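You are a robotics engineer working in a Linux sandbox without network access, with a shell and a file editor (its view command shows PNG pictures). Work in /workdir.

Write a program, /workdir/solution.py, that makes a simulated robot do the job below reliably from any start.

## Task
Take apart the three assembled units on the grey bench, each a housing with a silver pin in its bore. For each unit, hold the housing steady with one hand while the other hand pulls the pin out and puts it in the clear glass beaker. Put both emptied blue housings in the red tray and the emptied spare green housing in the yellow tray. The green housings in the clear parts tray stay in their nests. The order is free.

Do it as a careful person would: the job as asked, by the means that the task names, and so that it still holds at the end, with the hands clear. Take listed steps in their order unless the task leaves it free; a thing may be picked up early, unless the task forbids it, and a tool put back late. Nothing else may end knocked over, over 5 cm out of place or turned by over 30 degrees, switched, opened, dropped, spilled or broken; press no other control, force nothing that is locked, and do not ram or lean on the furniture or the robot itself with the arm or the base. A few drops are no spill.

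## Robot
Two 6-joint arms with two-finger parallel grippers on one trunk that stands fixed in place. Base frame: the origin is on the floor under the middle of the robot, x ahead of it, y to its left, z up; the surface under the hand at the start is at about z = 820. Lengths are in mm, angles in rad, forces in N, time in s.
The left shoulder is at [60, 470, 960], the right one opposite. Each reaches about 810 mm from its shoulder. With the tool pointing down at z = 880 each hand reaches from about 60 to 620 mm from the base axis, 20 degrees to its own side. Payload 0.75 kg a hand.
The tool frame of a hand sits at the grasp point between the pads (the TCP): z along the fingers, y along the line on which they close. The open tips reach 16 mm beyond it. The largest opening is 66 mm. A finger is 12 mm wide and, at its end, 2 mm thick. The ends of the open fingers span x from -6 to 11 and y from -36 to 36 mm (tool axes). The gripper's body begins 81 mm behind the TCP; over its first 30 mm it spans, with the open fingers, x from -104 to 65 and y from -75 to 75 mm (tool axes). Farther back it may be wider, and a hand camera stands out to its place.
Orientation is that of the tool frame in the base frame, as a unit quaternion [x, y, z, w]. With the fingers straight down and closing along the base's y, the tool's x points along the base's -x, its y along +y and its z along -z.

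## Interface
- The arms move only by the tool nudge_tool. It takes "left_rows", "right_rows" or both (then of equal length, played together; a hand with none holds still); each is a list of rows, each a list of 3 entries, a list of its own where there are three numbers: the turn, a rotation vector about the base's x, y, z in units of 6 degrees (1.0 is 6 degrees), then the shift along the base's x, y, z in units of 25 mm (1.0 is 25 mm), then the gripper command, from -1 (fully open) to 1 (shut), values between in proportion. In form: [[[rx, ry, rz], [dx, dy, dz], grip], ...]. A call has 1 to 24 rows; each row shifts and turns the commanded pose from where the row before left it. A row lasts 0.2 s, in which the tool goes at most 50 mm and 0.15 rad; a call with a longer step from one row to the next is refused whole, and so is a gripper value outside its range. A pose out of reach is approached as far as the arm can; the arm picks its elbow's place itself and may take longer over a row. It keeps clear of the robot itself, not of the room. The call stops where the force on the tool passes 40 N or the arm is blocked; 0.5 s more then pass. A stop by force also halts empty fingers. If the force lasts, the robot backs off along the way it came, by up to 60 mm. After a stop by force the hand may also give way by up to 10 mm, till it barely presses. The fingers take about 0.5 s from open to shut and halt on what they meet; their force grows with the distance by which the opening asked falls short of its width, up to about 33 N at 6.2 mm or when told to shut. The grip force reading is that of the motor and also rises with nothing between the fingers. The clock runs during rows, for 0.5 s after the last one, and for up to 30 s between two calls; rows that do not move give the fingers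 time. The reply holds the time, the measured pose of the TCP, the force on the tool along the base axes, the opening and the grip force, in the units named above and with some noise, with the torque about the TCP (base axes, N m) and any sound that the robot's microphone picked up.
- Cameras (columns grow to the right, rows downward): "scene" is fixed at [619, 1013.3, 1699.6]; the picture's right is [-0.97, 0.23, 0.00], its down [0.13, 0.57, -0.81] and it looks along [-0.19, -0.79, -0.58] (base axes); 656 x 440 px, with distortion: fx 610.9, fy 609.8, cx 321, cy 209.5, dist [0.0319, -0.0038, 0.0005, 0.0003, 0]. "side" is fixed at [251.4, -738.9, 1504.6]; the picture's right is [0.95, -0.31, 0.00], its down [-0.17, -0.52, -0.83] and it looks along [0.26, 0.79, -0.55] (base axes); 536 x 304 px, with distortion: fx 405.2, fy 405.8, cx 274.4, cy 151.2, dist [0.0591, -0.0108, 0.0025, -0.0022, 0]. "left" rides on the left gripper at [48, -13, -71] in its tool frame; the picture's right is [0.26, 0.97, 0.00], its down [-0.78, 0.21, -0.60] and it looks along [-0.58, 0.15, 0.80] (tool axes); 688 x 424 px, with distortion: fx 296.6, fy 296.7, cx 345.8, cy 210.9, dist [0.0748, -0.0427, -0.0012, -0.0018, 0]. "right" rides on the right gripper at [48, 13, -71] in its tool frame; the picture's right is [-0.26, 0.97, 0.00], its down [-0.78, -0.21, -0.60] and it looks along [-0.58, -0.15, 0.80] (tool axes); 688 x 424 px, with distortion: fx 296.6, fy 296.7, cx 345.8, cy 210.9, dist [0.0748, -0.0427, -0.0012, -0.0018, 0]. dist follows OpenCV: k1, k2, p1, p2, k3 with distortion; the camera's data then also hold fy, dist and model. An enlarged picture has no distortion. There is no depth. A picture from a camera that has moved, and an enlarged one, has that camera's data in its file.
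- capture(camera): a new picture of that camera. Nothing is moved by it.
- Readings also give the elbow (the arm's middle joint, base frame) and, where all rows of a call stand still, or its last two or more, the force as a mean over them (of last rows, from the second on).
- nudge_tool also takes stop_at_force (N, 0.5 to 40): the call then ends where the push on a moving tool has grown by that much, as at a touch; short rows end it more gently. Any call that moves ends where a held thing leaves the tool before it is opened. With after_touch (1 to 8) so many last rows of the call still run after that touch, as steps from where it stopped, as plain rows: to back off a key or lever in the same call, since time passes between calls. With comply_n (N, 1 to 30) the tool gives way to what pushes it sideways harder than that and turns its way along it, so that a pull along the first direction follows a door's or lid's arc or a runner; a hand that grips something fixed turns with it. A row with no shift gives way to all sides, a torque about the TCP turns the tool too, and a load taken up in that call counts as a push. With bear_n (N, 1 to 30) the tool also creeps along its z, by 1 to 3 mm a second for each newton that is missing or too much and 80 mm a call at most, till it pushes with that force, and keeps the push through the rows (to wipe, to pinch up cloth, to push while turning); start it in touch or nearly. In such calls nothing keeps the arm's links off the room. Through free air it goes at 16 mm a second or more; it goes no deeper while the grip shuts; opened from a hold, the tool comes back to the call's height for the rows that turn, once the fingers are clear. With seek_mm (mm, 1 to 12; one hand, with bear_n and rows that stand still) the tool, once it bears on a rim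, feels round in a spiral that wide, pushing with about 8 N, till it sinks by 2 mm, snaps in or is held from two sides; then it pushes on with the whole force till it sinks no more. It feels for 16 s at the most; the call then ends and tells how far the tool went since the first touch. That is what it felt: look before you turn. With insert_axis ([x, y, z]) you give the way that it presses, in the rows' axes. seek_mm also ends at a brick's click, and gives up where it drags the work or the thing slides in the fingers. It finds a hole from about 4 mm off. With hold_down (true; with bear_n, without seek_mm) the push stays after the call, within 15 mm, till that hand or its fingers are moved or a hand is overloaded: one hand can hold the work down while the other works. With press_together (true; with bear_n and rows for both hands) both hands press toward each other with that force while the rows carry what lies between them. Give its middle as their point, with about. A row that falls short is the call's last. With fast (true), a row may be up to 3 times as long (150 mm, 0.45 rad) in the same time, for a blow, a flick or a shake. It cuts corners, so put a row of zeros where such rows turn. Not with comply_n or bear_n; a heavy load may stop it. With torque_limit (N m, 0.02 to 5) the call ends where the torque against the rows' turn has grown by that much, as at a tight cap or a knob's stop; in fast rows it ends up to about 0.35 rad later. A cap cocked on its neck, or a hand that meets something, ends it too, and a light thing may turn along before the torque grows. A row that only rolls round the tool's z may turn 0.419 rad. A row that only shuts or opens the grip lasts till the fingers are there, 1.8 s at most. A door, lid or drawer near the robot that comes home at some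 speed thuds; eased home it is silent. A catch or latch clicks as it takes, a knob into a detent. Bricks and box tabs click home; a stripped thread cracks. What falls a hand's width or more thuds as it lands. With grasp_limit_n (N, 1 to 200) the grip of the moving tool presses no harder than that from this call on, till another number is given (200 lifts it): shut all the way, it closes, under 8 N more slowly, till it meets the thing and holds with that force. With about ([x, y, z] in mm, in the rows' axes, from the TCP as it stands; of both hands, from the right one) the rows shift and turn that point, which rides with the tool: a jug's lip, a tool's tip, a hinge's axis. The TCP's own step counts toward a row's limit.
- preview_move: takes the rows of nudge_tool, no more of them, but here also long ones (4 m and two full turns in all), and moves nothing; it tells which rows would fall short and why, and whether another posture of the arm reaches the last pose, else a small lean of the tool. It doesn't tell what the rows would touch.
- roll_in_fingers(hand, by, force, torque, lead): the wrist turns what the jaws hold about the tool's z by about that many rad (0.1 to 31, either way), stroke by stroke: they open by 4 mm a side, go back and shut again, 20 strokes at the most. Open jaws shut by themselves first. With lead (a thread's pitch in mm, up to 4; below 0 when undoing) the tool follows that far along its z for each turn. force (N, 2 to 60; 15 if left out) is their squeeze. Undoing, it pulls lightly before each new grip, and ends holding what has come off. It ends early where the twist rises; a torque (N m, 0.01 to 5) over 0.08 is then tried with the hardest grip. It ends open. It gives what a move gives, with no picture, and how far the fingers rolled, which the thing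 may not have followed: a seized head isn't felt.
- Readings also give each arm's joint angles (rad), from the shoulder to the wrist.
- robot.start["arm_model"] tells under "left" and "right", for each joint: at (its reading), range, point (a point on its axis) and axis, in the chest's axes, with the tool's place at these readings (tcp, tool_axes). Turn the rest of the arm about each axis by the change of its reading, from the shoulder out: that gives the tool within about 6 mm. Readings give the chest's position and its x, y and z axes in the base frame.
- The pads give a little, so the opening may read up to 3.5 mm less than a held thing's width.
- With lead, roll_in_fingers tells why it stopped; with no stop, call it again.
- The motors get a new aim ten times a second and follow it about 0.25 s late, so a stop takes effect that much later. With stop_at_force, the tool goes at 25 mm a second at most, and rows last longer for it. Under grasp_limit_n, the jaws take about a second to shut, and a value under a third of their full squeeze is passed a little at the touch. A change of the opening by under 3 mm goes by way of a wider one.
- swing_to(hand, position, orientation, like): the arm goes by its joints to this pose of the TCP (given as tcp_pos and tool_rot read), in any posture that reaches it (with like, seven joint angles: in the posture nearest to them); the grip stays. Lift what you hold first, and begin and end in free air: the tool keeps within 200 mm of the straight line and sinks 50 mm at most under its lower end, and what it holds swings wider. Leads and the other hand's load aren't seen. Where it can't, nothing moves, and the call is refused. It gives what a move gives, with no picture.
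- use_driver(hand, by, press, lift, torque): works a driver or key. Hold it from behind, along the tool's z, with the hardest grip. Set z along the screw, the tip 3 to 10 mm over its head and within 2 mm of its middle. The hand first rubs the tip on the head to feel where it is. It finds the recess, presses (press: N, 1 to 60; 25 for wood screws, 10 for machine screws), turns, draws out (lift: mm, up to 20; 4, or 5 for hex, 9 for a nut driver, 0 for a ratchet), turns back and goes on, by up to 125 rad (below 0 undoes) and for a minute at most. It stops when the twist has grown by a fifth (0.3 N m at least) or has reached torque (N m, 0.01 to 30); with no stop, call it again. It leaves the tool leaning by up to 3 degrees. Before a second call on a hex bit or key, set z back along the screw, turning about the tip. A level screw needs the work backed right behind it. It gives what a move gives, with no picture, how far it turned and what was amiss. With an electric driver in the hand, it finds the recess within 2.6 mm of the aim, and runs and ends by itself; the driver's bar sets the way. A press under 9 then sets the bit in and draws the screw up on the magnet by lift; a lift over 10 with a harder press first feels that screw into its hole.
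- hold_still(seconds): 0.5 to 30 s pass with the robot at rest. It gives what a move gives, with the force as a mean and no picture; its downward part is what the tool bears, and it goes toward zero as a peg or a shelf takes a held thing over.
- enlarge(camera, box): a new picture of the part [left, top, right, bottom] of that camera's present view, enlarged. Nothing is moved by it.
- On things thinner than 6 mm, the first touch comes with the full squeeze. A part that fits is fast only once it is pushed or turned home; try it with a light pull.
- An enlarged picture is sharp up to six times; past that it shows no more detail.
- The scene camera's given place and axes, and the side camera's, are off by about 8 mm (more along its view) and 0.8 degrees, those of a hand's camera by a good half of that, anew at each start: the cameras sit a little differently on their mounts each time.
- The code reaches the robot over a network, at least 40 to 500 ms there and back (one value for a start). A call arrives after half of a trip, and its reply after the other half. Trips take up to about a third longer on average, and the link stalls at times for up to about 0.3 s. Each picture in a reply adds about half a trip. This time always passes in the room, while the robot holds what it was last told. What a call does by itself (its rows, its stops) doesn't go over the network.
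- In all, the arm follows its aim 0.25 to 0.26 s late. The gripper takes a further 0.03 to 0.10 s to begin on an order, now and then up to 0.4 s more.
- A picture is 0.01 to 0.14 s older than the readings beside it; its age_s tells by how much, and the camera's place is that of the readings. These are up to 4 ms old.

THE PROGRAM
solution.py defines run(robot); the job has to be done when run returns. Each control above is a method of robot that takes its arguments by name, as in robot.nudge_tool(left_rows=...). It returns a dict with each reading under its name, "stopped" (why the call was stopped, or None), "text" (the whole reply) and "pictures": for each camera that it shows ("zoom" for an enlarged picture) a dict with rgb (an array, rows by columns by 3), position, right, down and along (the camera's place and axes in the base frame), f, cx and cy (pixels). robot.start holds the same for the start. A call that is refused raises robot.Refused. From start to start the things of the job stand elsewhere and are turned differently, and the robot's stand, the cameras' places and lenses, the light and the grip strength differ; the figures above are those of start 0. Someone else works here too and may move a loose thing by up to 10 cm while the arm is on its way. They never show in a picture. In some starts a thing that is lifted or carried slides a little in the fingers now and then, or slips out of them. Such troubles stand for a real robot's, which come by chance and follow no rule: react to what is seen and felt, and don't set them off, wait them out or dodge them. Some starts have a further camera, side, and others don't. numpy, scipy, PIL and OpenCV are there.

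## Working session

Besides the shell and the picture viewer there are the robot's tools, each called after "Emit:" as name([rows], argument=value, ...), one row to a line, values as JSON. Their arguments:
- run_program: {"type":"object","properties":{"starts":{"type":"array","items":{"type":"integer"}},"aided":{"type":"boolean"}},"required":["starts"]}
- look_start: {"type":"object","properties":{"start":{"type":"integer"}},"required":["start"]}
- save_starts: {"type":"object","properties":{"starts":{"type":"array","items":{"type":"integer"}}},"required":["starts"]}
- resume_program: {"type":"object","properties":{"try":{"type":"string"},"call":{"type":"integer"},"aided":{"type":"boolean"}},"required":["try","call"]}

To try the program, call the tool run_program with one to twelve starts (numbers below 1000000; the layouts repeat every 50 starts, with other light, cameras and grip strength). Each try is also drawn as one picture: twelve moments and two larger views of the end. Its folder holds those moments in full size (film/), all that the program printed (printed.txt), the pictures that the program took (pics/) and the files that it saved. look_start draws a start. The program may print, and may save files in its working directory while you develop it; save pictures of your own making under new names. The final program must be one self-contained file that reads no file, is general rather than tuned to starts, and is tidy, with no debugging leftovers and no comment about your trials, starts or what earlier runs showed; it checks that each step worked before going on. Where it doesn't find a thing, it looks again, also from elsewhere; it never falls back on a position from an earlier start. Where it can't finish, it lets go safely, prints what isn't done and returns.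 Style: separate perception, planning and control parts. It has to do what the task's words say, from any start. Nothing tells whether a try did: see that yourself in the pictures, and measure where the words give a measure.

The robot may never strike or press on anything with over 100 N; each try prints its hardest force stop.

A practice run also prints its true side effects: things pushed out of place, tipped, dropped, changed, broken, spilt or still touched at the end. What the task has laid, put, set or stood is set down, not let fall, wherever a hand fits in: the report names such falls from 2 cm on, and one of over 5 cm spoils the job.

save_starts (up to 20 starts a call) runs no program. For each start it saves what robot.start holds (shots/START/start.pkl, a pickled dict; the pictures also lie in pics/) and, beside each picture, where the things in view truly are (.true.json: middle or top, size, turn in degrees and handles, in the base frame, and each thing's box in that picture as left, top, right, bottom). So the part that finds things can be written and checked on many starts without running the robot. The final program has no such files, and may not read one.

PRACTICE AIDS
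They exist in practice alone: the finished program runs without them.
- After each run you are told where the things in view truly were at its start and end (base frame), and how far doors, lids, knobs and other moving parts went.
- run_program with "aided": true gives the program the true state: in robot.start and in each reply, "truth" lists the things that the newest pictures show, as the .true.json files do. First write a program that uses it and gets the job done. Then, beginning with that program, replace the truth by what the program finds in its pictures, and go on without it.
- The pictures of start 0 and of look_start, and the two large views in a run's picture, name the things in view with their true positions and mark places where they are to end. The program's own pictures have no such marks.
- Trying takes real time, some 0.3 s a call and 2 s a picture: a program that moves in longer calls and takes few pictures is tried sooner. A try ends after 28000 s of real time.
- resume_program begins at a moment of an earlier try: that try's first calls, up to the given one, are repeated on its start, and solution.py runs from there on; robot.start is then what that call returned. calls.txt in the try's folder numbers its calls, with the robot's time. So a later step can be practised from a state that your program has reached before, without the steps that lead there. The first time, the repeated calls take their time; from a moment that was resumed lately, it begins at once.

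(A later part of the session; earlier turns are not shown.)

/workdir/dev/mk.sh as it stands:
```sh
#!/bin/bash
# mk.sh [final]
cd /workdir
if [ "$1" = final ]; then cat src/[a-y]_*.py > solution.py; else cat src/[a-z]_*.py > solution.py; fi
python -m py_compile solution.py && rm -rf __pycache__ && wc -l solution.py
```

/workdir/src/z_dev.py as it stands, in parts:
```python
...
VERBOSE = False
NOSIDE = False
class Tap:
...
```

```bash
cd /workdir; for s in 34 35 36; do echo "== $s"; grep -nE "DROP|lower|pins|SETBACK|STOP|SOUND|PULL" runs/029_start$s/trace.txt | cut -c1-260; done
```

```text
== 34
24:[27] PULL right blue cpu 20
30:[35] DROP right  right cpu 22
33:[41] STOP stopped in row 3 (right hand): the force on the tool passed its limit at 40 N (the readings are from after the stop); the commanded pose is now the measured one
41:[52]   lower 0.0 foot 70
45:[55]   lower 0.0 foot 52
53:[71]   pins [('b', [1, 0, 28], 57)] 2 [0.52]  true [([0, -1, 30], 58)]
66:[87]   lower 3.6 foot 8
73:[97]   pins [('b', [1, -1, 28], 57)] 2 [0.53]  true [([0, -1, 30], 58)]
83:[107] PULL right blue cpu 54
89:[115] DROP right  right cpu 57
98:[129]   lower 0.0 foot 70
102:[132]   lower 0.0 foot 50
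110:[148]   pins [('b', [1, 0, 28], 60), ('b', [-19, 0, 68], 3)] 2 [0.58, 0.4]  true [([-20, -1, 68], 4), ([1, -2, 30], 58)]
123:[165]   lower 0.0 foot 5
130:[175]   pins [('b', [2, -1, 28], 60), ('b', [-19, 0, 67], 3)] 2 [0.58, 0.4]  true [([-20, -1, 68], 4), ([1, -2, 30], 58)]
140:[184] PULL right green cpu 97
146:[192] DROP right  right cpu 98
153:[203]   lower 22.6 foot 95
154:[203] SETBACK the pin meets another in the beaker
159:[215]   pins [('b', [2, -1, 28], 61), ('b', [-19, 0, 68], 2)] 2 [0.58, 0.41]  true [([-20, -1, 68], 4), ([1, -2, 30], 58)]
160:[215] DROP right  cpu 107
167:[227]   lower 25.8 foot 91
168:[227] SETBACK the pin meets another in the beaker
172:[235]   pins [('b', [2, -1, 28], 61), ('b', [-19, 0, 67], 3)] 2 [0.58, 0.45]  true [([-20, 0, 68], 4), ([0, -1, 29], 58)]
173:[235] DROP right  cpu 114
180:[248]   lower 23.0 foot 93
181:[248] SETBACK the pin meets another in the beaker
185:[256]   pins [('b', [2, -1, 28], 61), ('b', [-19, 1, 68], 5)] 2 [0.58, 0.44]  true [([-19, 0, 68], 3), ([1, -1, 29], 58)]
186:[256] DROP right  cpu 121
196:[270]   lower 0.0 foot 71
199:[273]   lower 0.0 foot 63
205:[284]   pins [('b', [1, 0, 28], 60), ('b', [-19, 1, 67], 0), ('g', [4, -10, 66], 35)] 2 [0.57, 0.51, 0.28, 0.46, 0.32]  true [([-19, 0, 68], 1), ([1, -1, 29], 59), ([4, -9, 68], 32)]
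211:[288] SETBACK the green housing has been moved
215:[294]   pins [('b', [1, 0, 28], 59), ('b', [-19, 0, 67], 1), ('g', [4, -10, 66], 34)] 2 [0.57, 0.51, 0.28, 0.45, 0.32]  true [([-19, 0, 68], 1), ([1, -1, 29], 59), ([4, -9, 68], 32)]
228:[309]   lower 0.0 foot 5
235:[319]   pins [('b', [1, 0, 28], 59), ('b', [-19, 0, 67], 1), ('g', [4, -10, 66], 35)] 2 [0.58, 0.5, 0.29, 0.46, 0.32]  true [([-19, 0, 68], 1), ([1, -1, 29], 59), ([4, -9, 68], 32)]
== 35
24:[27] PULL left blue cpu 19
30:[35] DROP left  left cpu 21
40:[50]   lower 0.0 foot 68
44:[54]   lower 0.0 foot 47
52:[73]   pins [('b', [-1, 1, 28], 55)] 2 [0.48]  true [([0, 1, 30], 57)]
65:[87]   lower 0.0 foot 3
72:[97]   pins [('b', [-1, 0, 28], 57)] 2 [0.46]  true [([0, 1, 30], 57)]
82:[105] PULL left blue cpu 49
88:[113] DROP left  left cpu 51
98:[127]   lower 0.0 foot 70
103:[131]   lower 0.0 foot 47
111:[148]   pins [('b', [-1, 1, 28], 57), ('b', [11, -16, 69], 1)] 2 [0.39, 0.49]  true [([-1, 1, 30], 58), ([10, -16, 68], 1)]
124:[165]   lower 0.0 foot 5
131:[176]   pins [('b', [0, 2, 28], 56), ('b', [11, -16, 69], 1)] 2 [0.53, 0.38]  true [([-1, 1, 30], 58), ([10, -16, 68], 1)]
141:[185] PULL left green cpu 94
147:[193] DROP left  left cpu 95
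157:[206]   lower 0.0 foot 69
160:[208]   lower 0.0 foot 61
168:[225]   pins [('b', [0, 1, 28], 56), ('b', [10, -17, 67], 3), ('g', [11, 11, 69], 8)] 2 [0.51, 0.52, 0.24, 0.33, 0.34]  true [([0, 2, 30], 58), ([10, -16, 68], 1), ([12, 14, 67], 6)]
183:[247]   lower 0.0 foot 6
190:[257]   pins [('b', [0, 1, 28], 56), ('b', [10, -18, 67], 3), ('g', [11, 11, 69], 8)] 2 [0.54, 0.45, 0.27, 0.34, 0.27]  true [([0, 2, 30], 58), ([10, -16, 68], 1), ([12, 14, 67], 6)]
== 36
24:[29] PULL left blue cpu 19
30:[38] DROP left  left cpu 21
40:[51]   lower 0.0 foot 68
45:[55]   lower 0.0 foot 46
53:[71]   pins [('b', [12, -15, 31], 1)] 2 [0.48]  true [([12, -14, 32], 0)]
66:[85]   lower 0.0 foot 3
73:[95]   pins [('b', [11, -16, 32], 2)] 2 [0.49]  true [([12, -14, 32], 0)]
83:[104] PULL left blue cpu 52
89:[113] DROP left  left cpu 55
99:[126]   lower 0.0 foot 71
103:[130]   lower 0.0 foot 53
111:[147]   pins [('b', [12, -14, 32], 1), ('b', [-18, 0, 33], 0)] 2 [0.47, 0.48]  true [([12, -13, 32], 0), ([-18, 0, 32], 0)]
124:[162]   lower 0.0 foot 4
131:[172]   pins [('b', [13, -14, 32], 1), ('b', [-18, 0, 33], 0)] 2 [0.48, 0.48]  true [([12, -13, 32], 0), ([-18, 0, 32], 0)]
141:[187] PULL left green cpu 94
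147:[196] DROP left  left cpu 95
156:[212]   lower 9.5 foot 76
157:[212] SETBACK the pin meets another in the beaker
162:[225]   pins [('b', [13, -14, 32], 1), ('b', [-18, 1, 33], 1)] 2 [0.48, 0.48]  true [([12, -13, 32], 0), ([-18, 0, 32], 0)]
163:[225] DROP left  cpu 103
173:[239]   lower 0.0 foot 70
176:[242]   lower 0.0 foot 65
182:[253]   pins [('b', [13, -15, 32], 0), ('b', [-18, 0, 32], 1), ('g', [2, 18, 27], 0)] 2 [0.44, 0.47, 0.44, 0.38, 0.28]  true [([12, -13, 32], 0), ([-18, 0, 32], 0), ([2, 18, 28], 0)]
195:[272]   lower 0.0 foot 4
202:[282]   pins [('b', [13, -15, 32], 0), ('b', [-18, 0, 32], 1), ('g', [2, 18, 28], 2)] 2 [0.46, 0.49, 0.4, 0.37]  true [([12, -13, 32], 0), ([-18, 0, 32], 0), ([2, 18, 28], 0)]
```

View /workdir/runs/029_start34/film.png

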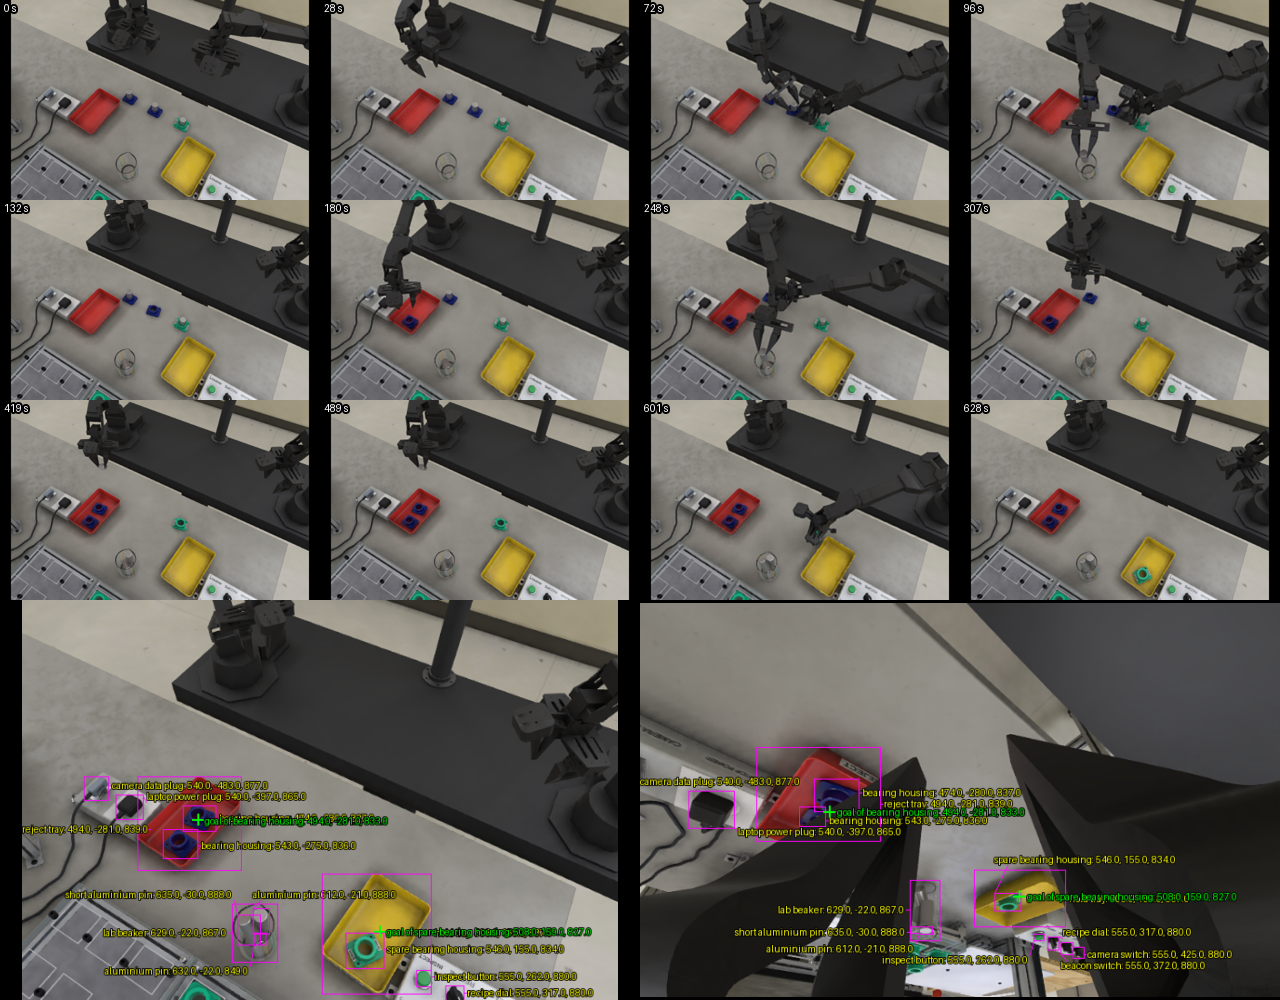

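```bash
cd /workdir; sed -i 's/^NOSIDE = False/NOSIDE = None/' src/z_dev.py; dev/mk.sh
```

```text
2563 solution.py
```

Emit:
run_program(starts=[304,325,330,331,332,333,337,338,339,385,313,317], aided=true)

```text
start 304: the program ran to its end; ended at 459 s after 230 calls; force stops 1, the hardest at 40 N; side effects: none; picture: runs/030_start304/film.png
truly, at the start (base frame, mm): bearing housing middle [410.0, -150.0, 831.0], turned -90.0 degrees; aluminium pin middle [410.0, -150.0, 848.0], turned -90.0 degrees; lab beaker middle [529.0, -56.0, 867.0], turned -62.0 degrees; bearing housing middle [410.0, -20.0, 831.0], turned -90.0 degrees; aluminium pin middle [410.0, -20.0, 848.0], turned -90.0 degrees; spare bearing housing middle [410.0, 110.0, 830.0], turned -90.0 degrees; short aluminium pin middle [410.0, 110.0, 844.0], turned -90.0 degrees; reject tray middle [696.0, -208.0, 837.0], turned 2.0 degrees; hold tray middle [623.0, 134.0, 837.0], turned 117.0 degrees
truly, at the end (base frame, mm): bearing housing middle [707.0, -162.0, 835.0], turned -154.0 degrees; aluminium pin middle [542.0, -71.0, 852.0], turned -76.0 degrees; lab beaker middle [534.0, -53.0, 867.0], turned -65.0 degrees; bearing housing middle [697.0, -233.0, 835.0], turned -72.0 degrees; aluminium pin middle [545.0, -40.0, 852.0], turned -56.0 degrees; spare bearing housing middle [620.0, 139.0, 834.0], turned -43.0 degrees; short aluminium pin middle [517.0, -53.0, 848.0], turned -35.0 degrees; reject tray middle [696.0, -208.0, 837.0], turned 2.0 degrees; hold tray middle [623.0, 134.0, 837.0], turned 117.0 degrees
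truly, parts that move: inspect button slides from 0 (shut) to 4 (open) mm: -0 at the start, -0 to -0 on the way, -0 at the end; recipe dial turns from -45 (shut) to 45 (open) degrees: -45 at the start, -45 to -45 on the way, -45 at the end; beacon switch turns from 0 (shut) to 90 (open) degrees: 90 at the start, 90 to 90 on the way, 90 at the end; camera switch turns from 0 (shut) to 90 (open) degrees: 90 at the start, 90 to 90 on the way, 90 at the end
Setback: the left hand's camera does not show the beaker
PINS ['r20 z32 t0', 'r17 z32 t0', 'r17 z28 t0'] False
['[186] STOP stopped in row 3 (left hand): the force on the tool passed its limit ']

start 325: the program ran to its end; ended at 479 s after 282 calls; force stops 0; side effects: none; picture: runs/030_start325/film.png
truly, at the start (base frame, mm): bearing housing middle [410.0, -200.0, 831.0], turned -90.0 degrees; aluminium pin middle [410.0, -200.0, 848.0], turned -90.0 degrees; lab beaker middle [674.0, -69.0, 867.0], turned 124.0 degrees; bearing housing middle [410.0, -70.0, 831.0], turned -90.0 degrees; aluminium pin middle [410.0, -70.0, 848.0], turned -90.0 degrees; spare bearing housing middle [410.0, 60.0, 830.0], turned -90.0 degrees; short aluminium pin middle [410.0, 60.0, 844.0], turned -90.0 degrees; reject tray middle [612.0, -232.0, 837.0], turned 96.0 degrees; hold tray middle [581.0, 92.0, 837.0], turned 83.0 degrees; inspect button middle [605.0, 262.0, 880.0], slid to -0.0 (shut 0.0, open 4.0); laptop power plug middle [590.0, -397.0, 865.0], turned 90.0 degrees
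truly, at the end (base frame, mm): bearing housing middle [637.0, -230.0, 835.0], turned -127.0 degrees; aluminium pin middle [647.0, -83.0, 888.0], turned -127.0 degrees; lab beaker middle [659.0, -69.0, 867.0], turned 116.0 degrees; bearing housing middle [567.0, -237.0, 835.0], turned -102.0 degrees; aluminium pin middle [658.0, -67.0, 849.0], turned -113.0 degrees; spare bearing housing middle [560.0, 94.0, 834.0], turned -67.0 degrees; short aluminium pin middle [649.0, -50.0, 884.0], turned -154.0 degrees; reject tray middle [612.0, -232.0, 837.0], turned 96.0 degrees; hold tray middle [581.0, 92.0, 837.0], turned 83.0 degrees
truly, parts that move: inspect button slides from 0 (shut) to 4 (open) mm: -0 at the start, -0 to -0 on the way, -0 at the end; recipe dial turns from -45 (shut) to 45 (open) degrees: -45 at the start, -45 to -45 on the way, -45 at the end; beacon switch turns from 0 (shut) to 90 (open) degrees: 90 at the start, 90 to 90 on the way, 90 at the end; camera switch turns from 0 (shut) to 90 (open) degrees: 90 at the start, 90 to 90 on the way, 90 at the end
Setback: the pin meets another in the beaker
PINS ['r18 z68 t1', 'r2 z29 t61', 'r21 z64 t1'] False
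[]

start 330: the program ran to its end; ended at 570 s after 286 calls; force stops 1, the hardest at 40 N; side effects: none; picture: runs/030_start330/film.png
truly, at the start (base frame, mm): bearing housing middle [460.0, -150.0, 831.0], turned -90.0 degrees; aluminium pin middle [460.0, -150.0, 848.0], turned -90.0 degrees; lab beaker middle [575.0, -5.0, 867.0], turned 96.0 degrees; bearing housing middle [460.0, -20.0, 831.0], turned -90.0 degrees; aluminium pin middle [460.0, -20.0, 848.0], turned -90.0 degrees; spare bearing housing middle [460.0, 110.0, 830.0], turned -90.0 degrees; short aluminium pin middle [460.0, 110.0, 844.0], turned -90.0 degrees; reject tray middle [644.0, -151.0, 837.0], turned -94.0 degrees; hold tray middle [716.0, 125.0, 837.0], turned -96.0 degrees
truly, at the end (base frame, mm): bearing housing middle [671.0, -140.0, 835.0], turned -164.0 degrees; aluminium pin middle [588.0, 18.0, 888.0], turned -30.0 degrees; lab beaker middle [571.0, 9.0, 867.0], turned 96.0 degrees; bearing housing middle [598.0, -148.0, 835.0], turned -104.0 degrees; aluminium pin middle [569.0, 10.0, 850.0], turned -3.0 degrees; spare bearing housing middle [681.0, 130.0, 834.0], turned -124.0 degrees; short aluminium pin middle [554.0, 19.0, 885.0], turned 102.0 degrees; reject tray middle [644.0, -151.0, 837.0], turned -94.0 degrees; hold tray middle [716.0, 125.0, 837.0], turned -96.0 degrees
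truly, parts that move: inspect button slides from 0 (shut) to 4 (open) mm: -0 at the start, -0 to -0 on the way, -0 at the end; recipe dial turns from -45 (shut) to 45 (open) degrees: -45 at the start, -45 to -45 on the way, -45 at the end; beacon switch turns from 0 (shut) to 90 (open) degrees: 90 at the start, 90 to 90 on the way, 90 at the end; camera switch turns from 0 (shut) to 90 (open) degrees: 90 at the start, 90 to 90 on the way, 90 at the end
Setback: the right hand lost its load
Setback: the blue housing has been moved
Setback: the right hand lost its load
PINS ['r19 z68 t9', 'r2 z30 t122', 'r20 z65 t1'] False
['[140] STOP stopped in row 3 (left hand): the force on the tool passed its limit ']

start 331: the program ran to its end; ended at 519 s after 255 calls; force stops 0; side effects: none; picture: runs/030_start331/film.png
truly, at the start (base frame, mm): bearing housing middle [410.0, -200.0, 831.0], turned -90.0 degrees; aluminium pin middle [410.0, -200.0, 848.0], turned -90.0 degrees; lab beaker middle [509.0, 14.0, 867.0], turned -33.0 degrees; bearing housing middle [410.0, -70.0, 831.0], turned -90.0 degrees; aluminium pin middle [410.0, -70.0, 848.0], turned -90.0 degrees; spare bearing housing middle [410.0, 60.0, 830.0], turned -90.0 degrees; short aluminium pin middle [410.0, 60.0, 844.0], turned -90.0 degrees; reject tray middle [528.0, -166.0, 837.0], turned -175.0 degrees; hold tray middle [591.0, 156.0, 837.0], turned 89.0 degrees; inspect button middle [605.0, 262.0, 880.0], slid to -0.0 (shut 0.0, open 4.0)
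truly, at the end (base frame, mm): bearing housing middle [515.0, -131.0, 835.0], turned -96.0 degrees; aluminium pin middle [498.0, 16.0, 852.0], turned -3.0 degrees; lab beaker middle [513.0, 12.0, 867.0], turned -31.0 degrees; bearing housing middle [535.0, -213.0, 835.0], turned -84.0 degrees; aluminium pin middle [523.0, 27.0, 852.0], turned -94.0 degrees; spare bearing housing middle [558.0, 155.0, 834.0], turned -85.0 degrees; short aluminium pin middle [517.0, -6.0, 848.0], turned -83.0 degrees; reject tray middle [528.0, -166.0, 837.0], turned -175.0 degrees; hold tray middle [591.0, 156.0, 837.0], turned 89.0 degrees
truly, parts that move: inspect button slides from 0 (shut) to 4 (open) mm: -0 at the start, -0 to -0 on the way, -0 at the end; recipe dial turns from -45 (shut) to 45 (open) degrees: -45 at the start, -45 to -45 on the way, -45 at the end; beacon switch turns from 0 (shut) to 90 (open) degrees: 90 at the start, 90 to 90 on the way, 90 at the end; camera switch turns from 0 (shut) to 90 (open) degrees: 90 at the start, 90 to 90 on the way, 90 at the end
PINS ['r16 z32 t0', 'r18 z32 t0', 'r18 z28 t0'] False
[]

start 332: the program ran to its end; ended at 445 s after 256 calls; force stops 0; side effects: none; picture: runs/030_start332/film.png
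truly, at the start (base frame, mm): bearing housing middle [410.0, -100.0, 831.0], turned -90.0 degrees; aluminium pin middle [410.0, -100.0, 848.0], turned -90.0 degrees; lab beaker middle [540.0, 49.0, 867.0], turned 121.0 degrees; bearing housing middle [410.0, 30.0, 831.0], turned -90.0 degrees; aluminium pin middle [410.0, 30.0, 848.0], turned -90.0 degrees; spare bearing housing middle [410.0, 160.0, 830.0], turned -90.0 degrees; short aluminium pin middle [410.0, 160.0, 844.0], turned -90.0 degrees; reject tray middle [585.0, -143.0, 837.0], turned -169.0 degrees; hold tray middle [650.0, 217.0, 837.0], turned -69.0 degrees; inspect button middle [605.0, 362.0, 880.0], slid to -0.0 (shut 0.0, open 4.0); recipe dial middle [605.0, 417.0, 880.0], turned to -45.0 degrees (shut -45.0, open 45.0); laptop power plug middle [590.0, -297.0, 865.0], turned 90.0 degrees
truly, at the end (base frame, mm): bearing housing middle [595.0, -190.0, 835.0], turned -153.0 degrees; aluminium pin middle [546.0, 37.0, 852.0], turned -73.0 degrees; lab beaker middle [551.0, 52.0, 867.0], turned 122.0 degrees; bearing housing middle [578.0, -122.0, 835.0], turned -127.0 degrees; aluminium pin middle [562.0, 67.0, 852.0], turned -14.0 degrees; spare bearing housing middle [630.0, 207.0, 834.0], turned -74.0 degrees; short aluminium pin middle [535.0, 57.0, 901.0], turned -148.0 degrees; reject tray middle [585.0, -143.0, 837.0], turned -169.0 degrees; hold tray middle [650.0, 217.0, 837.0], turned -69.0 degrees
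truly, parts that move: inspect button slides from 0 (shut) to 4 (open) mm: -0 at the start, -0 to -0 on the way, -0 at the end; recipe dial turns from -45 (shut) to 45 (open) degrees: -45 at the start, -45 to -45 on the way, -45 at the end; beacon switch turns from 0 (shut) to 90 (open) degrees: 90 at the start, 90 to 90 on the way, 90 at the end; camera switch turns from 0 (shut) to 90 (open) degrees: 90 at the start, 90 to 90 on the way, 90 at the end
PINS ['r16 z32 t0', 'r19 z32 t0', 'r17 z81 t19'] True
[]

start 333: the program ran to its end; ended at 441 s after 243 calls; force stops 0; side effects: none; picture: runs/030_start333/film.png
truly, at the start (base frame, mm): bearing housing middle [360.0, -200.0, 831.0], turned -90.0 degrees; aluminium pin middle [360.0, -200.0, 848.0], turned -90.0 degrees; lab beaker middle [637.0, -28.0, 867.0], turned 9.0 degrees; bearing housing middle [360.0, -70.0, 831.0], turned -90.0 degrees; aluminium pin middle [360.0, -70.0, 848.0], turned -90.0 degrees; spare bearing housing middle [360.0, 60.0, 830.0], turned -90.0 degrees; short aluminium pin middle [360.0, 60.0, 844.0], turned -90.0 degrees; reject tray middle [589.0, -232.0, 837.0], turned 119.0 degrees; hold tray middle [473.0, 125.0, 837.0], turned 173.0 degrees; laptop power plug middle [540.0, -397.0, 865.0], turned 90.0 degrees; inspect button middle [555.0, 262.0, 880.0], slid to -0.0 (shut 0.0, open 4.0); recipe dial middle [555.0, 317.0, 880.0], turned to -45.0 degrees (shut -45.0, open 45.0); camera data plug middle [540.0, -483.0, 877.0], turned 90.0 degrees
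truly, at the end (base frame, mm): bearing housing middle [633.0, -210.0, 835.0], turned -63.0 degrees; aluminium pin middle [618.0, -45.0, 888.0], turned -164.0 degrees; lab beaker middle [635.0, -41.0, 867.0], turned 5.0 degrees; bearing housing middle [550.0, -255.0, 835.0], turned -73.0 degrees; aluminium pin middle [637.0, -40.0, 849.0], turned -91.0 degrees; spare bearing housing middle [469.0, 90.0, 834.0], turned -77.0 degrees; short aluminium pin middle [647.0, -56.0, 884.0], turned -165.0 degrees; reject tray middle [589.0, -232.0, 837.0], turned 119.0 degrees; hold tray middle [473.0, 125.0, 837.0], turned 173.0 degrees; recipe dial middle [555.0, 317.0, 880.0], turned to -45.0 degrees (shut -45.0, open 45.0); inspect button middle [555.0, 262.0, 880.0], slid to -0.0 (shut 0.0, open 4.0); laptop power plug middle [540.0, -397.0, 865.0], turned 90.0 degrees; beacon switch middle [555.0, 372.0, 880.0], turned to 90.0 degrees (shut 0.0, open 90.0); camera switch middle [555.0, 425.0, 880.0], turned to 90.0 degrees (shut 0.0, open 90.0); camera data plug middle [540.0, -483.0, 877.0], turned 90.0 degrees
truly, parts that move: inspect button slides from 0 (shut) to 4 (open) mm: -0 at the start, -0 to -0 on the way, -0 at the end; recipe dial turns from -45 (shut) to 45 (open) degrees: -45 at the start, -45 to -45 on the way, -45 at the end; beacon switch turns from 0 (shut) to 90 (open) degrees: 90 at the start, 90 to 90 on the way, 90 at the end; camera switch turns from 0 (shut) to 90 (open) degrees: 90 at the start, 90 to 90 on the way, 90 at the end
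PINS ['r17 z68 t5', 'r2 z29 t60', 'r19 z64 t1'] False
[]

start 337: the program ran to its end; ended at 397 s after 246 calls; force stops 0; side effects: none; picture: runs/030_start337/film.png
truly, at the start (base frame, mm): bearing housing middle [360.0, -200.0, 831.0], turned -90.0 degrees; aluminium pin middle [360.0, -200.0, 848.0], turned -90.0 degrees; lab beaker middle [600.0, -69.0, 867.0], turned -9.0 degrees; bearing housing middle [360.0, -70.0, 831.0], turned -90.0 degrees; aluminium pin middle [360.0, -70.0, 848.0], turned -90.0 degrees; spare bearing housing middle [360.0, 60.0, 830.0], turned -90.0 degrees; short aluminium pin middle [360.0, 60.0, 844.0], turned -90.0 degrees; reject tray middle [554.0, -228.0, 837.0], turned -84.0 degrees; hold tray middle [529.0, 107.0, 837.0], turned 23.0 degrees; inspect button middle [555.0, 262.0, 880.0], slid to -0.0 (shut 0.0, open 4.0); recipe dial middle [555.0, 317.0, 880.0], turned to -45.0 degrees (shut -45.0, open 45.0)
truly, at the end (base frame, mm): bearing housing middle [593.0, -224.0, 835.0], turned -102.0 degrees; aluminium pin middle [590.0, -73.0, 852.0], turned -128.0 degrees; lab beaker middle [604.0, -68.0, 867.0], turned -8.0 degrees; bearing housing middle [507.0, -234.0, 835.0], turned -101.0 degrees; aluminium pin middle [617.0, -54.0, 852.0], turned -139.0 degrees; spare bearing housing middle [521.0, 130.0, 834.0], turned -72.0 degrees; short aluminium pin middle [611.0, -86.0, 848.0], turned -119.0 degrees; reject tray middle [554.0, -228.0, 837.0], turned -84.0 degrees; hold tray middle [529.0, 107.0, 837.0], turned 23.0 degrees; inspect button middle [555.0, 262.0, 880.0], slid to -0.0 (shut 0.0, open 4.0); recipe dial middle [555.0, 317.0, 880.0], turned to -45.0 degrees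 (shut -45.0, open 45.0); beacon switch middle [555.0, 372.0, 880.0], turned to 90.0 degrees (shut 0.0, open 90.0); laptop power plug middle [540.0, -397.0, 865.0], turned 90.0 degrees; camera switch middle [555.0, 425.0, 880.0], turned to 90.0 degrees (shut 0.0, open 90.0)
truly, parts that move: inspect button slides from 0 (shut) to 4 (open) mm: -0 at the start, -0 to -0 on the way, -0 at the end; recipe dial turns from -45 (shut) to 45 (open) degrees: -45 at the start, -45 to -45 on the way, -45 at the end; beacon switch turns from 0 (shut) to 90 (open) degrees: 90 at the start, 90 to 90 on the way, 90 at the end; camera switch turns from 0 (shut) to 90 (open) degrees: 90 at the start, 90 to 90 on the way, 90 at the end
PINS ['r15 z32 t0', 'r19 z32 t0', 'r19 z28 t0'] False
[]

start 338: the program ran to its end; ended at 496 s after 240 calls; force stops 0; side effects: none; picture: runs/030_start338/film.png
truly, at the start (base frame, mm): bearing housing middle [410.0, -150.0, 831.0], turned -90.0 degrees; aluminium pin middle [410.0, -150.0, 848.0], turned -90.0 degrees; lab beaker middle [521.0, 15.0, 867.0], turned -87.0 degrees; bearing housing middle [410.0, -20.0, 831.0], turned -90.0 degrees; aluminium pin middle [410.0, -20.0, 848.0], turned -90.0 degrees; spare bearing housing middle [410.0, 110.0, 830.0], turned -90.0 degrees; short aluminium pin middle [410.0, 110.0, 844.0], turned -90.0 degrees; reject tray middle [589.0, -189.0, 837.0], turned 136.0 degrees; hold tray middle [632.0, 148.0, 837.0], turned -94.0 degrees
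truly, at the end (base frame, mm): bearing housing middle [605.0, -174.0, 835.0], turned -84.0 degrees; aluminium pin middle [515.0, 37.0, 852.0], turned -130.0 degrees; lab beaker middle [516.0, 22.0, 867.0], turned -80.0 degrees; bearing housing middle [556.0, -224.0, 835.0], turned -52.0 degrees; aluminium pin middle [508.0, 4.0, 852.0], turned -114.0 degrees; spare bearing housing middle [597.0, 150.0, 834.0], turned -77.0 degrees; short aluminium pin middle [532.0, 11.0, 848.0], turned -116.0 degrees; reject tray middle [589.0, -189.0, 837.0], turned 136.0 degrees; hold tray middle [632.0, 148.0, 837.0], turned -94.0 degrees; laptop power plug middle [590.0, -347.0, 865.0], turned 90.0 degrees
truly, parts that move: inspect button slides from 0 (shut) to 4 (open) mm: -0 at the start, -0 to -0 on the way, -0 at the end; recipe dial turns from -45 (shut) to 45 (open) degrees: -45 at the start, -45 to -45 on the way, -45 at the end; beacon switch turns from 0 (shut) to 90 (open) degrees: 90 at the start, 90 to 90 on the way, 90 at the end; camera switch turns from 0 (shut) to 90 (open) degrees: 90 at the start, 90 to 90 on the way, 90 at the end
Setback: the right hand's camera does not show the beaker
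PINS ['r15 z32 t0', 'r20 z32 t0', 'r19 z28 t0'] False
[]

start 339: the program ran to its end; ended at 525 s after 238 calls; force stops 0; side effects: none; picture: runs/030_start339/film.png
truly, at the start (base frame, mm): bearing housing middle [360.0, -100.0, 831.0], turned -90.0 degrees; aluminium pin middle [360.0, -100.0, 848.0], turned -90.0 degrees; lab beaker middle [441.0, 2.0, 867.0], turned 179.0 degrees; bearing housing middle [360.0, 30.0, 831.0], turned -90.0 degrees; aluminium pin middle [360.0, 30.0, 848.0], turned -90.0 degrees; spare bearing housing middle [360.0, 160.0, 830.0], turned -90.0 degrees; short aluminium pin middle [360.0, 160.0, 844.0], turned -90.0 degrees; reject tray middle [602.0, -148.0, 837.0], turned -149.0 degrees; hold tray middle [512.0, 189.0, 837.0], turned -1.0 degrees; laptop power plug middle [540.0, -297.0, 865.0], turned 90.0 degrees; inspect button middle [555.0, 362.0, 880.0], slid to -0.0 (shut 0.0, open 4.0)
truly, at the end (base frame, mm): bearing housing middle [586.0, -108.0, 835.0], turned -145.0 degrees; aluminium pin middle [457.0, 3.0, 852.0], turned -38.0 degrees; lab beaker middle [441.0, 2.0, 867.0], turned -178.0 degrees; bearing housing middle [631.0, -172.0, 835.0], turned -81.0 degrees; aluminium pin middle [430.0, 18.0, 852.0], turned -50.0 degrees; spare bearing housing middle [524.0, 154.0, 834.0], turned -65.0 degrees; short aluminium pin middle [431.0, -14.0, 848.0], turned -115.0 degrees; reject tray middle [602.0, -148.0, 837.0], turned -149.0 degrees; hold tray middle [512.0, 189.0, 837.0], turned -1.0 degrees; laptop power plug middle [540.0, -297.0, 865.0], turned 90.0 degrees; inspect button middle [555.0, 362.0, 880.0], slid to -0.0 (shut 0.0, open 4.0); camera data plug middle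 [540.0, -383.0, 877.0], turned 90.0 degrees; recipe dial middle [555.0, 417.0, 880.0], turned to -45.0 degrees (shut -45.0, open 45.0); beacon switch middle [555.0, 472.0, 880.0], turned to 90.0 degrees (shut 0.0, open 90.0)
truly, parts that move: inspect button slides from 0 (shut) to 4 (open) mm: -0 at the start, -0 to -0 on the way, -0 at the end; recipe dial turns from -45 (shut) to 45 (open) degrees: -45 at the start, -45 to -45 on the way, -45 at the end; beacon switch turns from 0 (shut) to 90 (open) degrees: 90 at the start, 90 to 90 on the way, 90 at the end; camera switch turns from 0 (shut) to 90 (open) degrees: 90 at the start, 90 to 90 on the way, 90 at the end
Setback: the green housing has been moved
PINS ['r16 z32 t0', 'r19 z32 t0', 'r19 z28 t0'] False
[]

start 385: the program ran to its end; ended at 460 s after 232 calls; force stops 0; side effects: none; picture: runs/030_start385/film.png
truly, at the start (base frame, mm): bearing housing middle [410.0, -100.0, 831.0], turned -90.0 degrees; aluminium pin middle [410.0, -100.0, 848.0], turned -90.0 degrees; lab beaker middle [652.0, 49.0, 867.0], turned 36.0 degrees; bearing housing middle [410.0, 30.0, 831.0], turned -90.0 degrees; aluminium pin middle [410.0, 30.0, 848.0], turned -90.0 degrees; spare bearing housing middle [410.0, 160.0, 830.0], turned -90.0 degrees; short aluminium pin middle [410.0, 160.0, 844.0], turned -90.0 degrees; reject tray middle [669.0, -138.0, 837.0], turned -20.0 degrees; hold tray middle [597.0, 231.0, 839.0], turned -59.0 degrees; inspect button middle [605.0, 362.0, 880.0], slid to -0.0 (shut 0.0, open 4.0); recipe dial middle [605.0, 417.0, 880.0], turned to -45.0 degrees (shut -45.0, open 45.0); laptop power plug middle [590.0, -297.0, 865.0], turned 90.0 degrees
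truly, at the end (base frame, mm): bearing housing middle [656.0, -174.0, 835.0], turned -52.0 degrees; aluminium pin middle [674.0, 54.0, 850.0], turned -56.0 degrees; lab beaker middle [673.0, 53.0, 867.0], turned 34.0 degrees; bearing housing middle [688.0, -120.0, 835.0], turned -42.0 degrees; aluminium pin middle [691.0, 54.0, 889.0], turned -71.0 degrees; spare bearing housing middle [577.0, 220.0, 835.0], turned -77.0 degrees; short aluminium pin middle [670.0, 66.0, 897.0], turned -52.0 degrees; reject tray middle [669.0, -138.0, 837.0], turned -20.0 degrees; hold tray middle [597.0, 231.0, 839.0], turned -59.0 degrees; laptop power plug middle [590.0, -297.0, 865.0], turned 90.0 degrees; camera data plug middle [590.0, -383.0, 877.0], turned 90.0 degrees
truly, parts that move: inspect button slides from 0 (shut) to 4 (open) mm: -0 at the start, -0 to -0 on the way, -0 at the end; recipe dial turns from -45 (shut) to 45 (open) degrees: -45 at the start, -45 to -45 on the way, -45 at the end; beacon switch turns from 0 (shut) to 90 (open) degrees: 90 at the start, 90 to 90 on the way, 90 at the end; camera switch turns from 0 (shut) to 90 (open) degrees: 90 at the start, 90 to 90 on the way, 90 at the end
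PINS ['r1 z30 t58', 'r18 z69 t22', 'r13 z77 t15'] False
[]

start 313: the program ran to its end; ended at 484 s after 262 calls; force stops 0; side effects: none; picture: runs/030_start313/film.png
truly, at the start (base frame, mm): bearing housing middle [410.0, -150.0, 831.0], turned -90.0 degrees; aluminium pin middle [410.0, -150.0, 848.0], turned -90.0 degrees; lab beaker middle [642.0, 10.0, 867.0], turned 10.0 degrees; bearing housing middle [410.0, -20.0, 831.0], turned -90.0 degrees; aluminium pin middle [410.0, -20.0, 848.0], turned -90.0 degrees; spare bearing housing middle [410.0, 110.0, 830.0], turned -90.0 degrees; short aluminium pin middle [410.0, 110.0, 844.0], turned -90.0 degrees; reject tray middle [591.0, -159.0, 837.0], turned 17.0 degrees; hold tray middle [603.0, 172.0, 839.0], turned -163.0 degrees; inspect button middle [605.0, 312.0, 880.0], slid to -0.0 (shut 0.0, open 4.0); laptop power plug middle [590.0, -347.0, 865.0], turned 90.0 degrees; recipe dial middle [605.0, 367.0, 880.0], turned to -45.0 degrees (shut -45.0, open 45.0); camera data plug middle [590.0, -433.0, 877.0], turned 90.0 degrees
truly, at the end (base frame, mm): bearing housing middle [573.0, -118.0, 835.0], turned -144.0 degrees; aluminium pin middle [653.0, 30.0, 852.0], turned -63.0 degrees; lab beaker middle [643.0, 13.0, 867.0], turned 9.0 degrees; bearing housing middle [601.0, -194.0, 835.0], turned -115.0 degrees; aluminium pin middle [637.0, 7.0, 852.0], turned -73.0 degrees; spare bearing housing middle [604.0, 171.0, 835.0], turned -73.0 degrees; short aluminium pin middle [626.0, 17.0, 905.0], turned -22.0 degrees; reject tray middle [591.0, -159.0, 837.0], turned 17.0 degrees; hold tray middle [603.0, 172.0, 839.0], turned -163.0 degrees
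truly, parts that move: inspect button slides from 0 (shut) to 4 (open) mm: -0 at the start, -0 to -0 on the way, -0 at the end; recipe dial turns from -45 (shut) to 45 (open) degrees: -45 at the start, -45 to -45 on the way, -45 at the end; beacon switch turns from 0 (shut) to 90 (open) degrees: 90 at the start, 90 to 90 on the way, 90 at the end; camera switch turns from 0 (shut) to 90 (open) degrees: 90 at the start, 90 to 90 on the way, 90 at the end
Setback: the pin meets another in the beaker
PINS ['r20 z32 t0', 'r8 z32 t0', 'r17 z85 t6'] True
[]

start 317: the program ran to its end; ended at 459 s after 247 calls; force stops 0; side effects: none; picture: runs/030_start317/film.png
truly, at the start (base frame, mm): bearing housing middle [360.0, -100.0, 831.0], turned -90.0 degrees; aluminium pin middle [360.0, -100.0, 848.0], turned -90.0 degrees; lab beaker middle [584.0, 2.0, 867.0], turned 163.0 degrees; bearing housing middle [360.0, 30.0, 831.0], turned -90.0 degrees; aluminium pin middle [360.0, 30.0, 848.0], turned -90.0 degrees; spare bearing housing middle [360.0, 160.0, 830.0], turned -90.0 degrees; short aluminium pin middle [360.0, 160.0, 844.0], turned -90.0 degrees; reject tray middle [600.0, -162.0, 837.0], turned 95.0 degrees; hold tray middle [560.0, 219.0, 839.0], turned -45.0 degrees; laptop power plug middle [540.0, -297.0, 865.0], turned 90.0 degrees; inspect button middle [555.0, 362.0, 880.0], slid to -0.0 (shut 0.0, open 4.0); camera data plug middle [540.0, -383.0, 877.0], turned 90.0 degrees
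truly, at the end (base frame, mm): bearing housing middle [555.0, -168.0, 835.0], turned -92.0 degrees; aluminium pin middle [593.0, -18.0, 852.0], turned -37.0 degrees; lab beaker middle [582.0, -5.0, 867.0], turned 167.0 degrees; bearing housing middle [630.0, -160.0, 835.0], turned 180.0 degrees; aluminium pin middle [566.0, 2.0, 852.0], turned -48.0 degrees; spare bearing housing middle [544.0, 204.0, 835.0], turned -73.0 degrees; short aluminium pin middle [594.0, 7.0, 848.0], turned -113.0 degrees; reject tray middle [600.0, -162.0, 837.0], turned 95.0 degrees; hold tray middle [560.0, 219.0, 839.0], turned -45.0 degrees; laptop power plug middle [540.0, -297.0, 865.0], turned 90.0 degrees; camera data plug middle [540.0, -383.0, 877.0], turned 90.0 degrees; inspect button middle [555.0, 362.0, 880.0], slid to -0.0 (shut 0.0, open 4.0); recipe dial middle [555.0, 417.0, 880.0], turned to -45.0 degrees (shut -45.0, open 45.0); beacon switch middle [555.0, 472.0, 880.0], turned to 90.0 degrees (shut 0.0, open 90.0)
truly, parts that move: inspect button slides from 0 (shut) to 4 (open) mm: -0 at the start, -0 to -0 on the way, -0 at the end; recipe dial turns from -45 (shut) to 45 (open) degrees: -45 at the start, -45 to -45 on the way, -45 at the end; beacon switch turns from 0 (shut) to 90 (open) degrees: 90 at the start, 90 to 90 on the way, 90 at the end; camera switch turns from 0 (shut) to 90 (open) degrees: 90 at the start, 90 to 90 on the way, 90 at the end
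PINS ['r17 z32 t0', 'r17 z32 t0', 'r17 z28 t0'] False
[]
```

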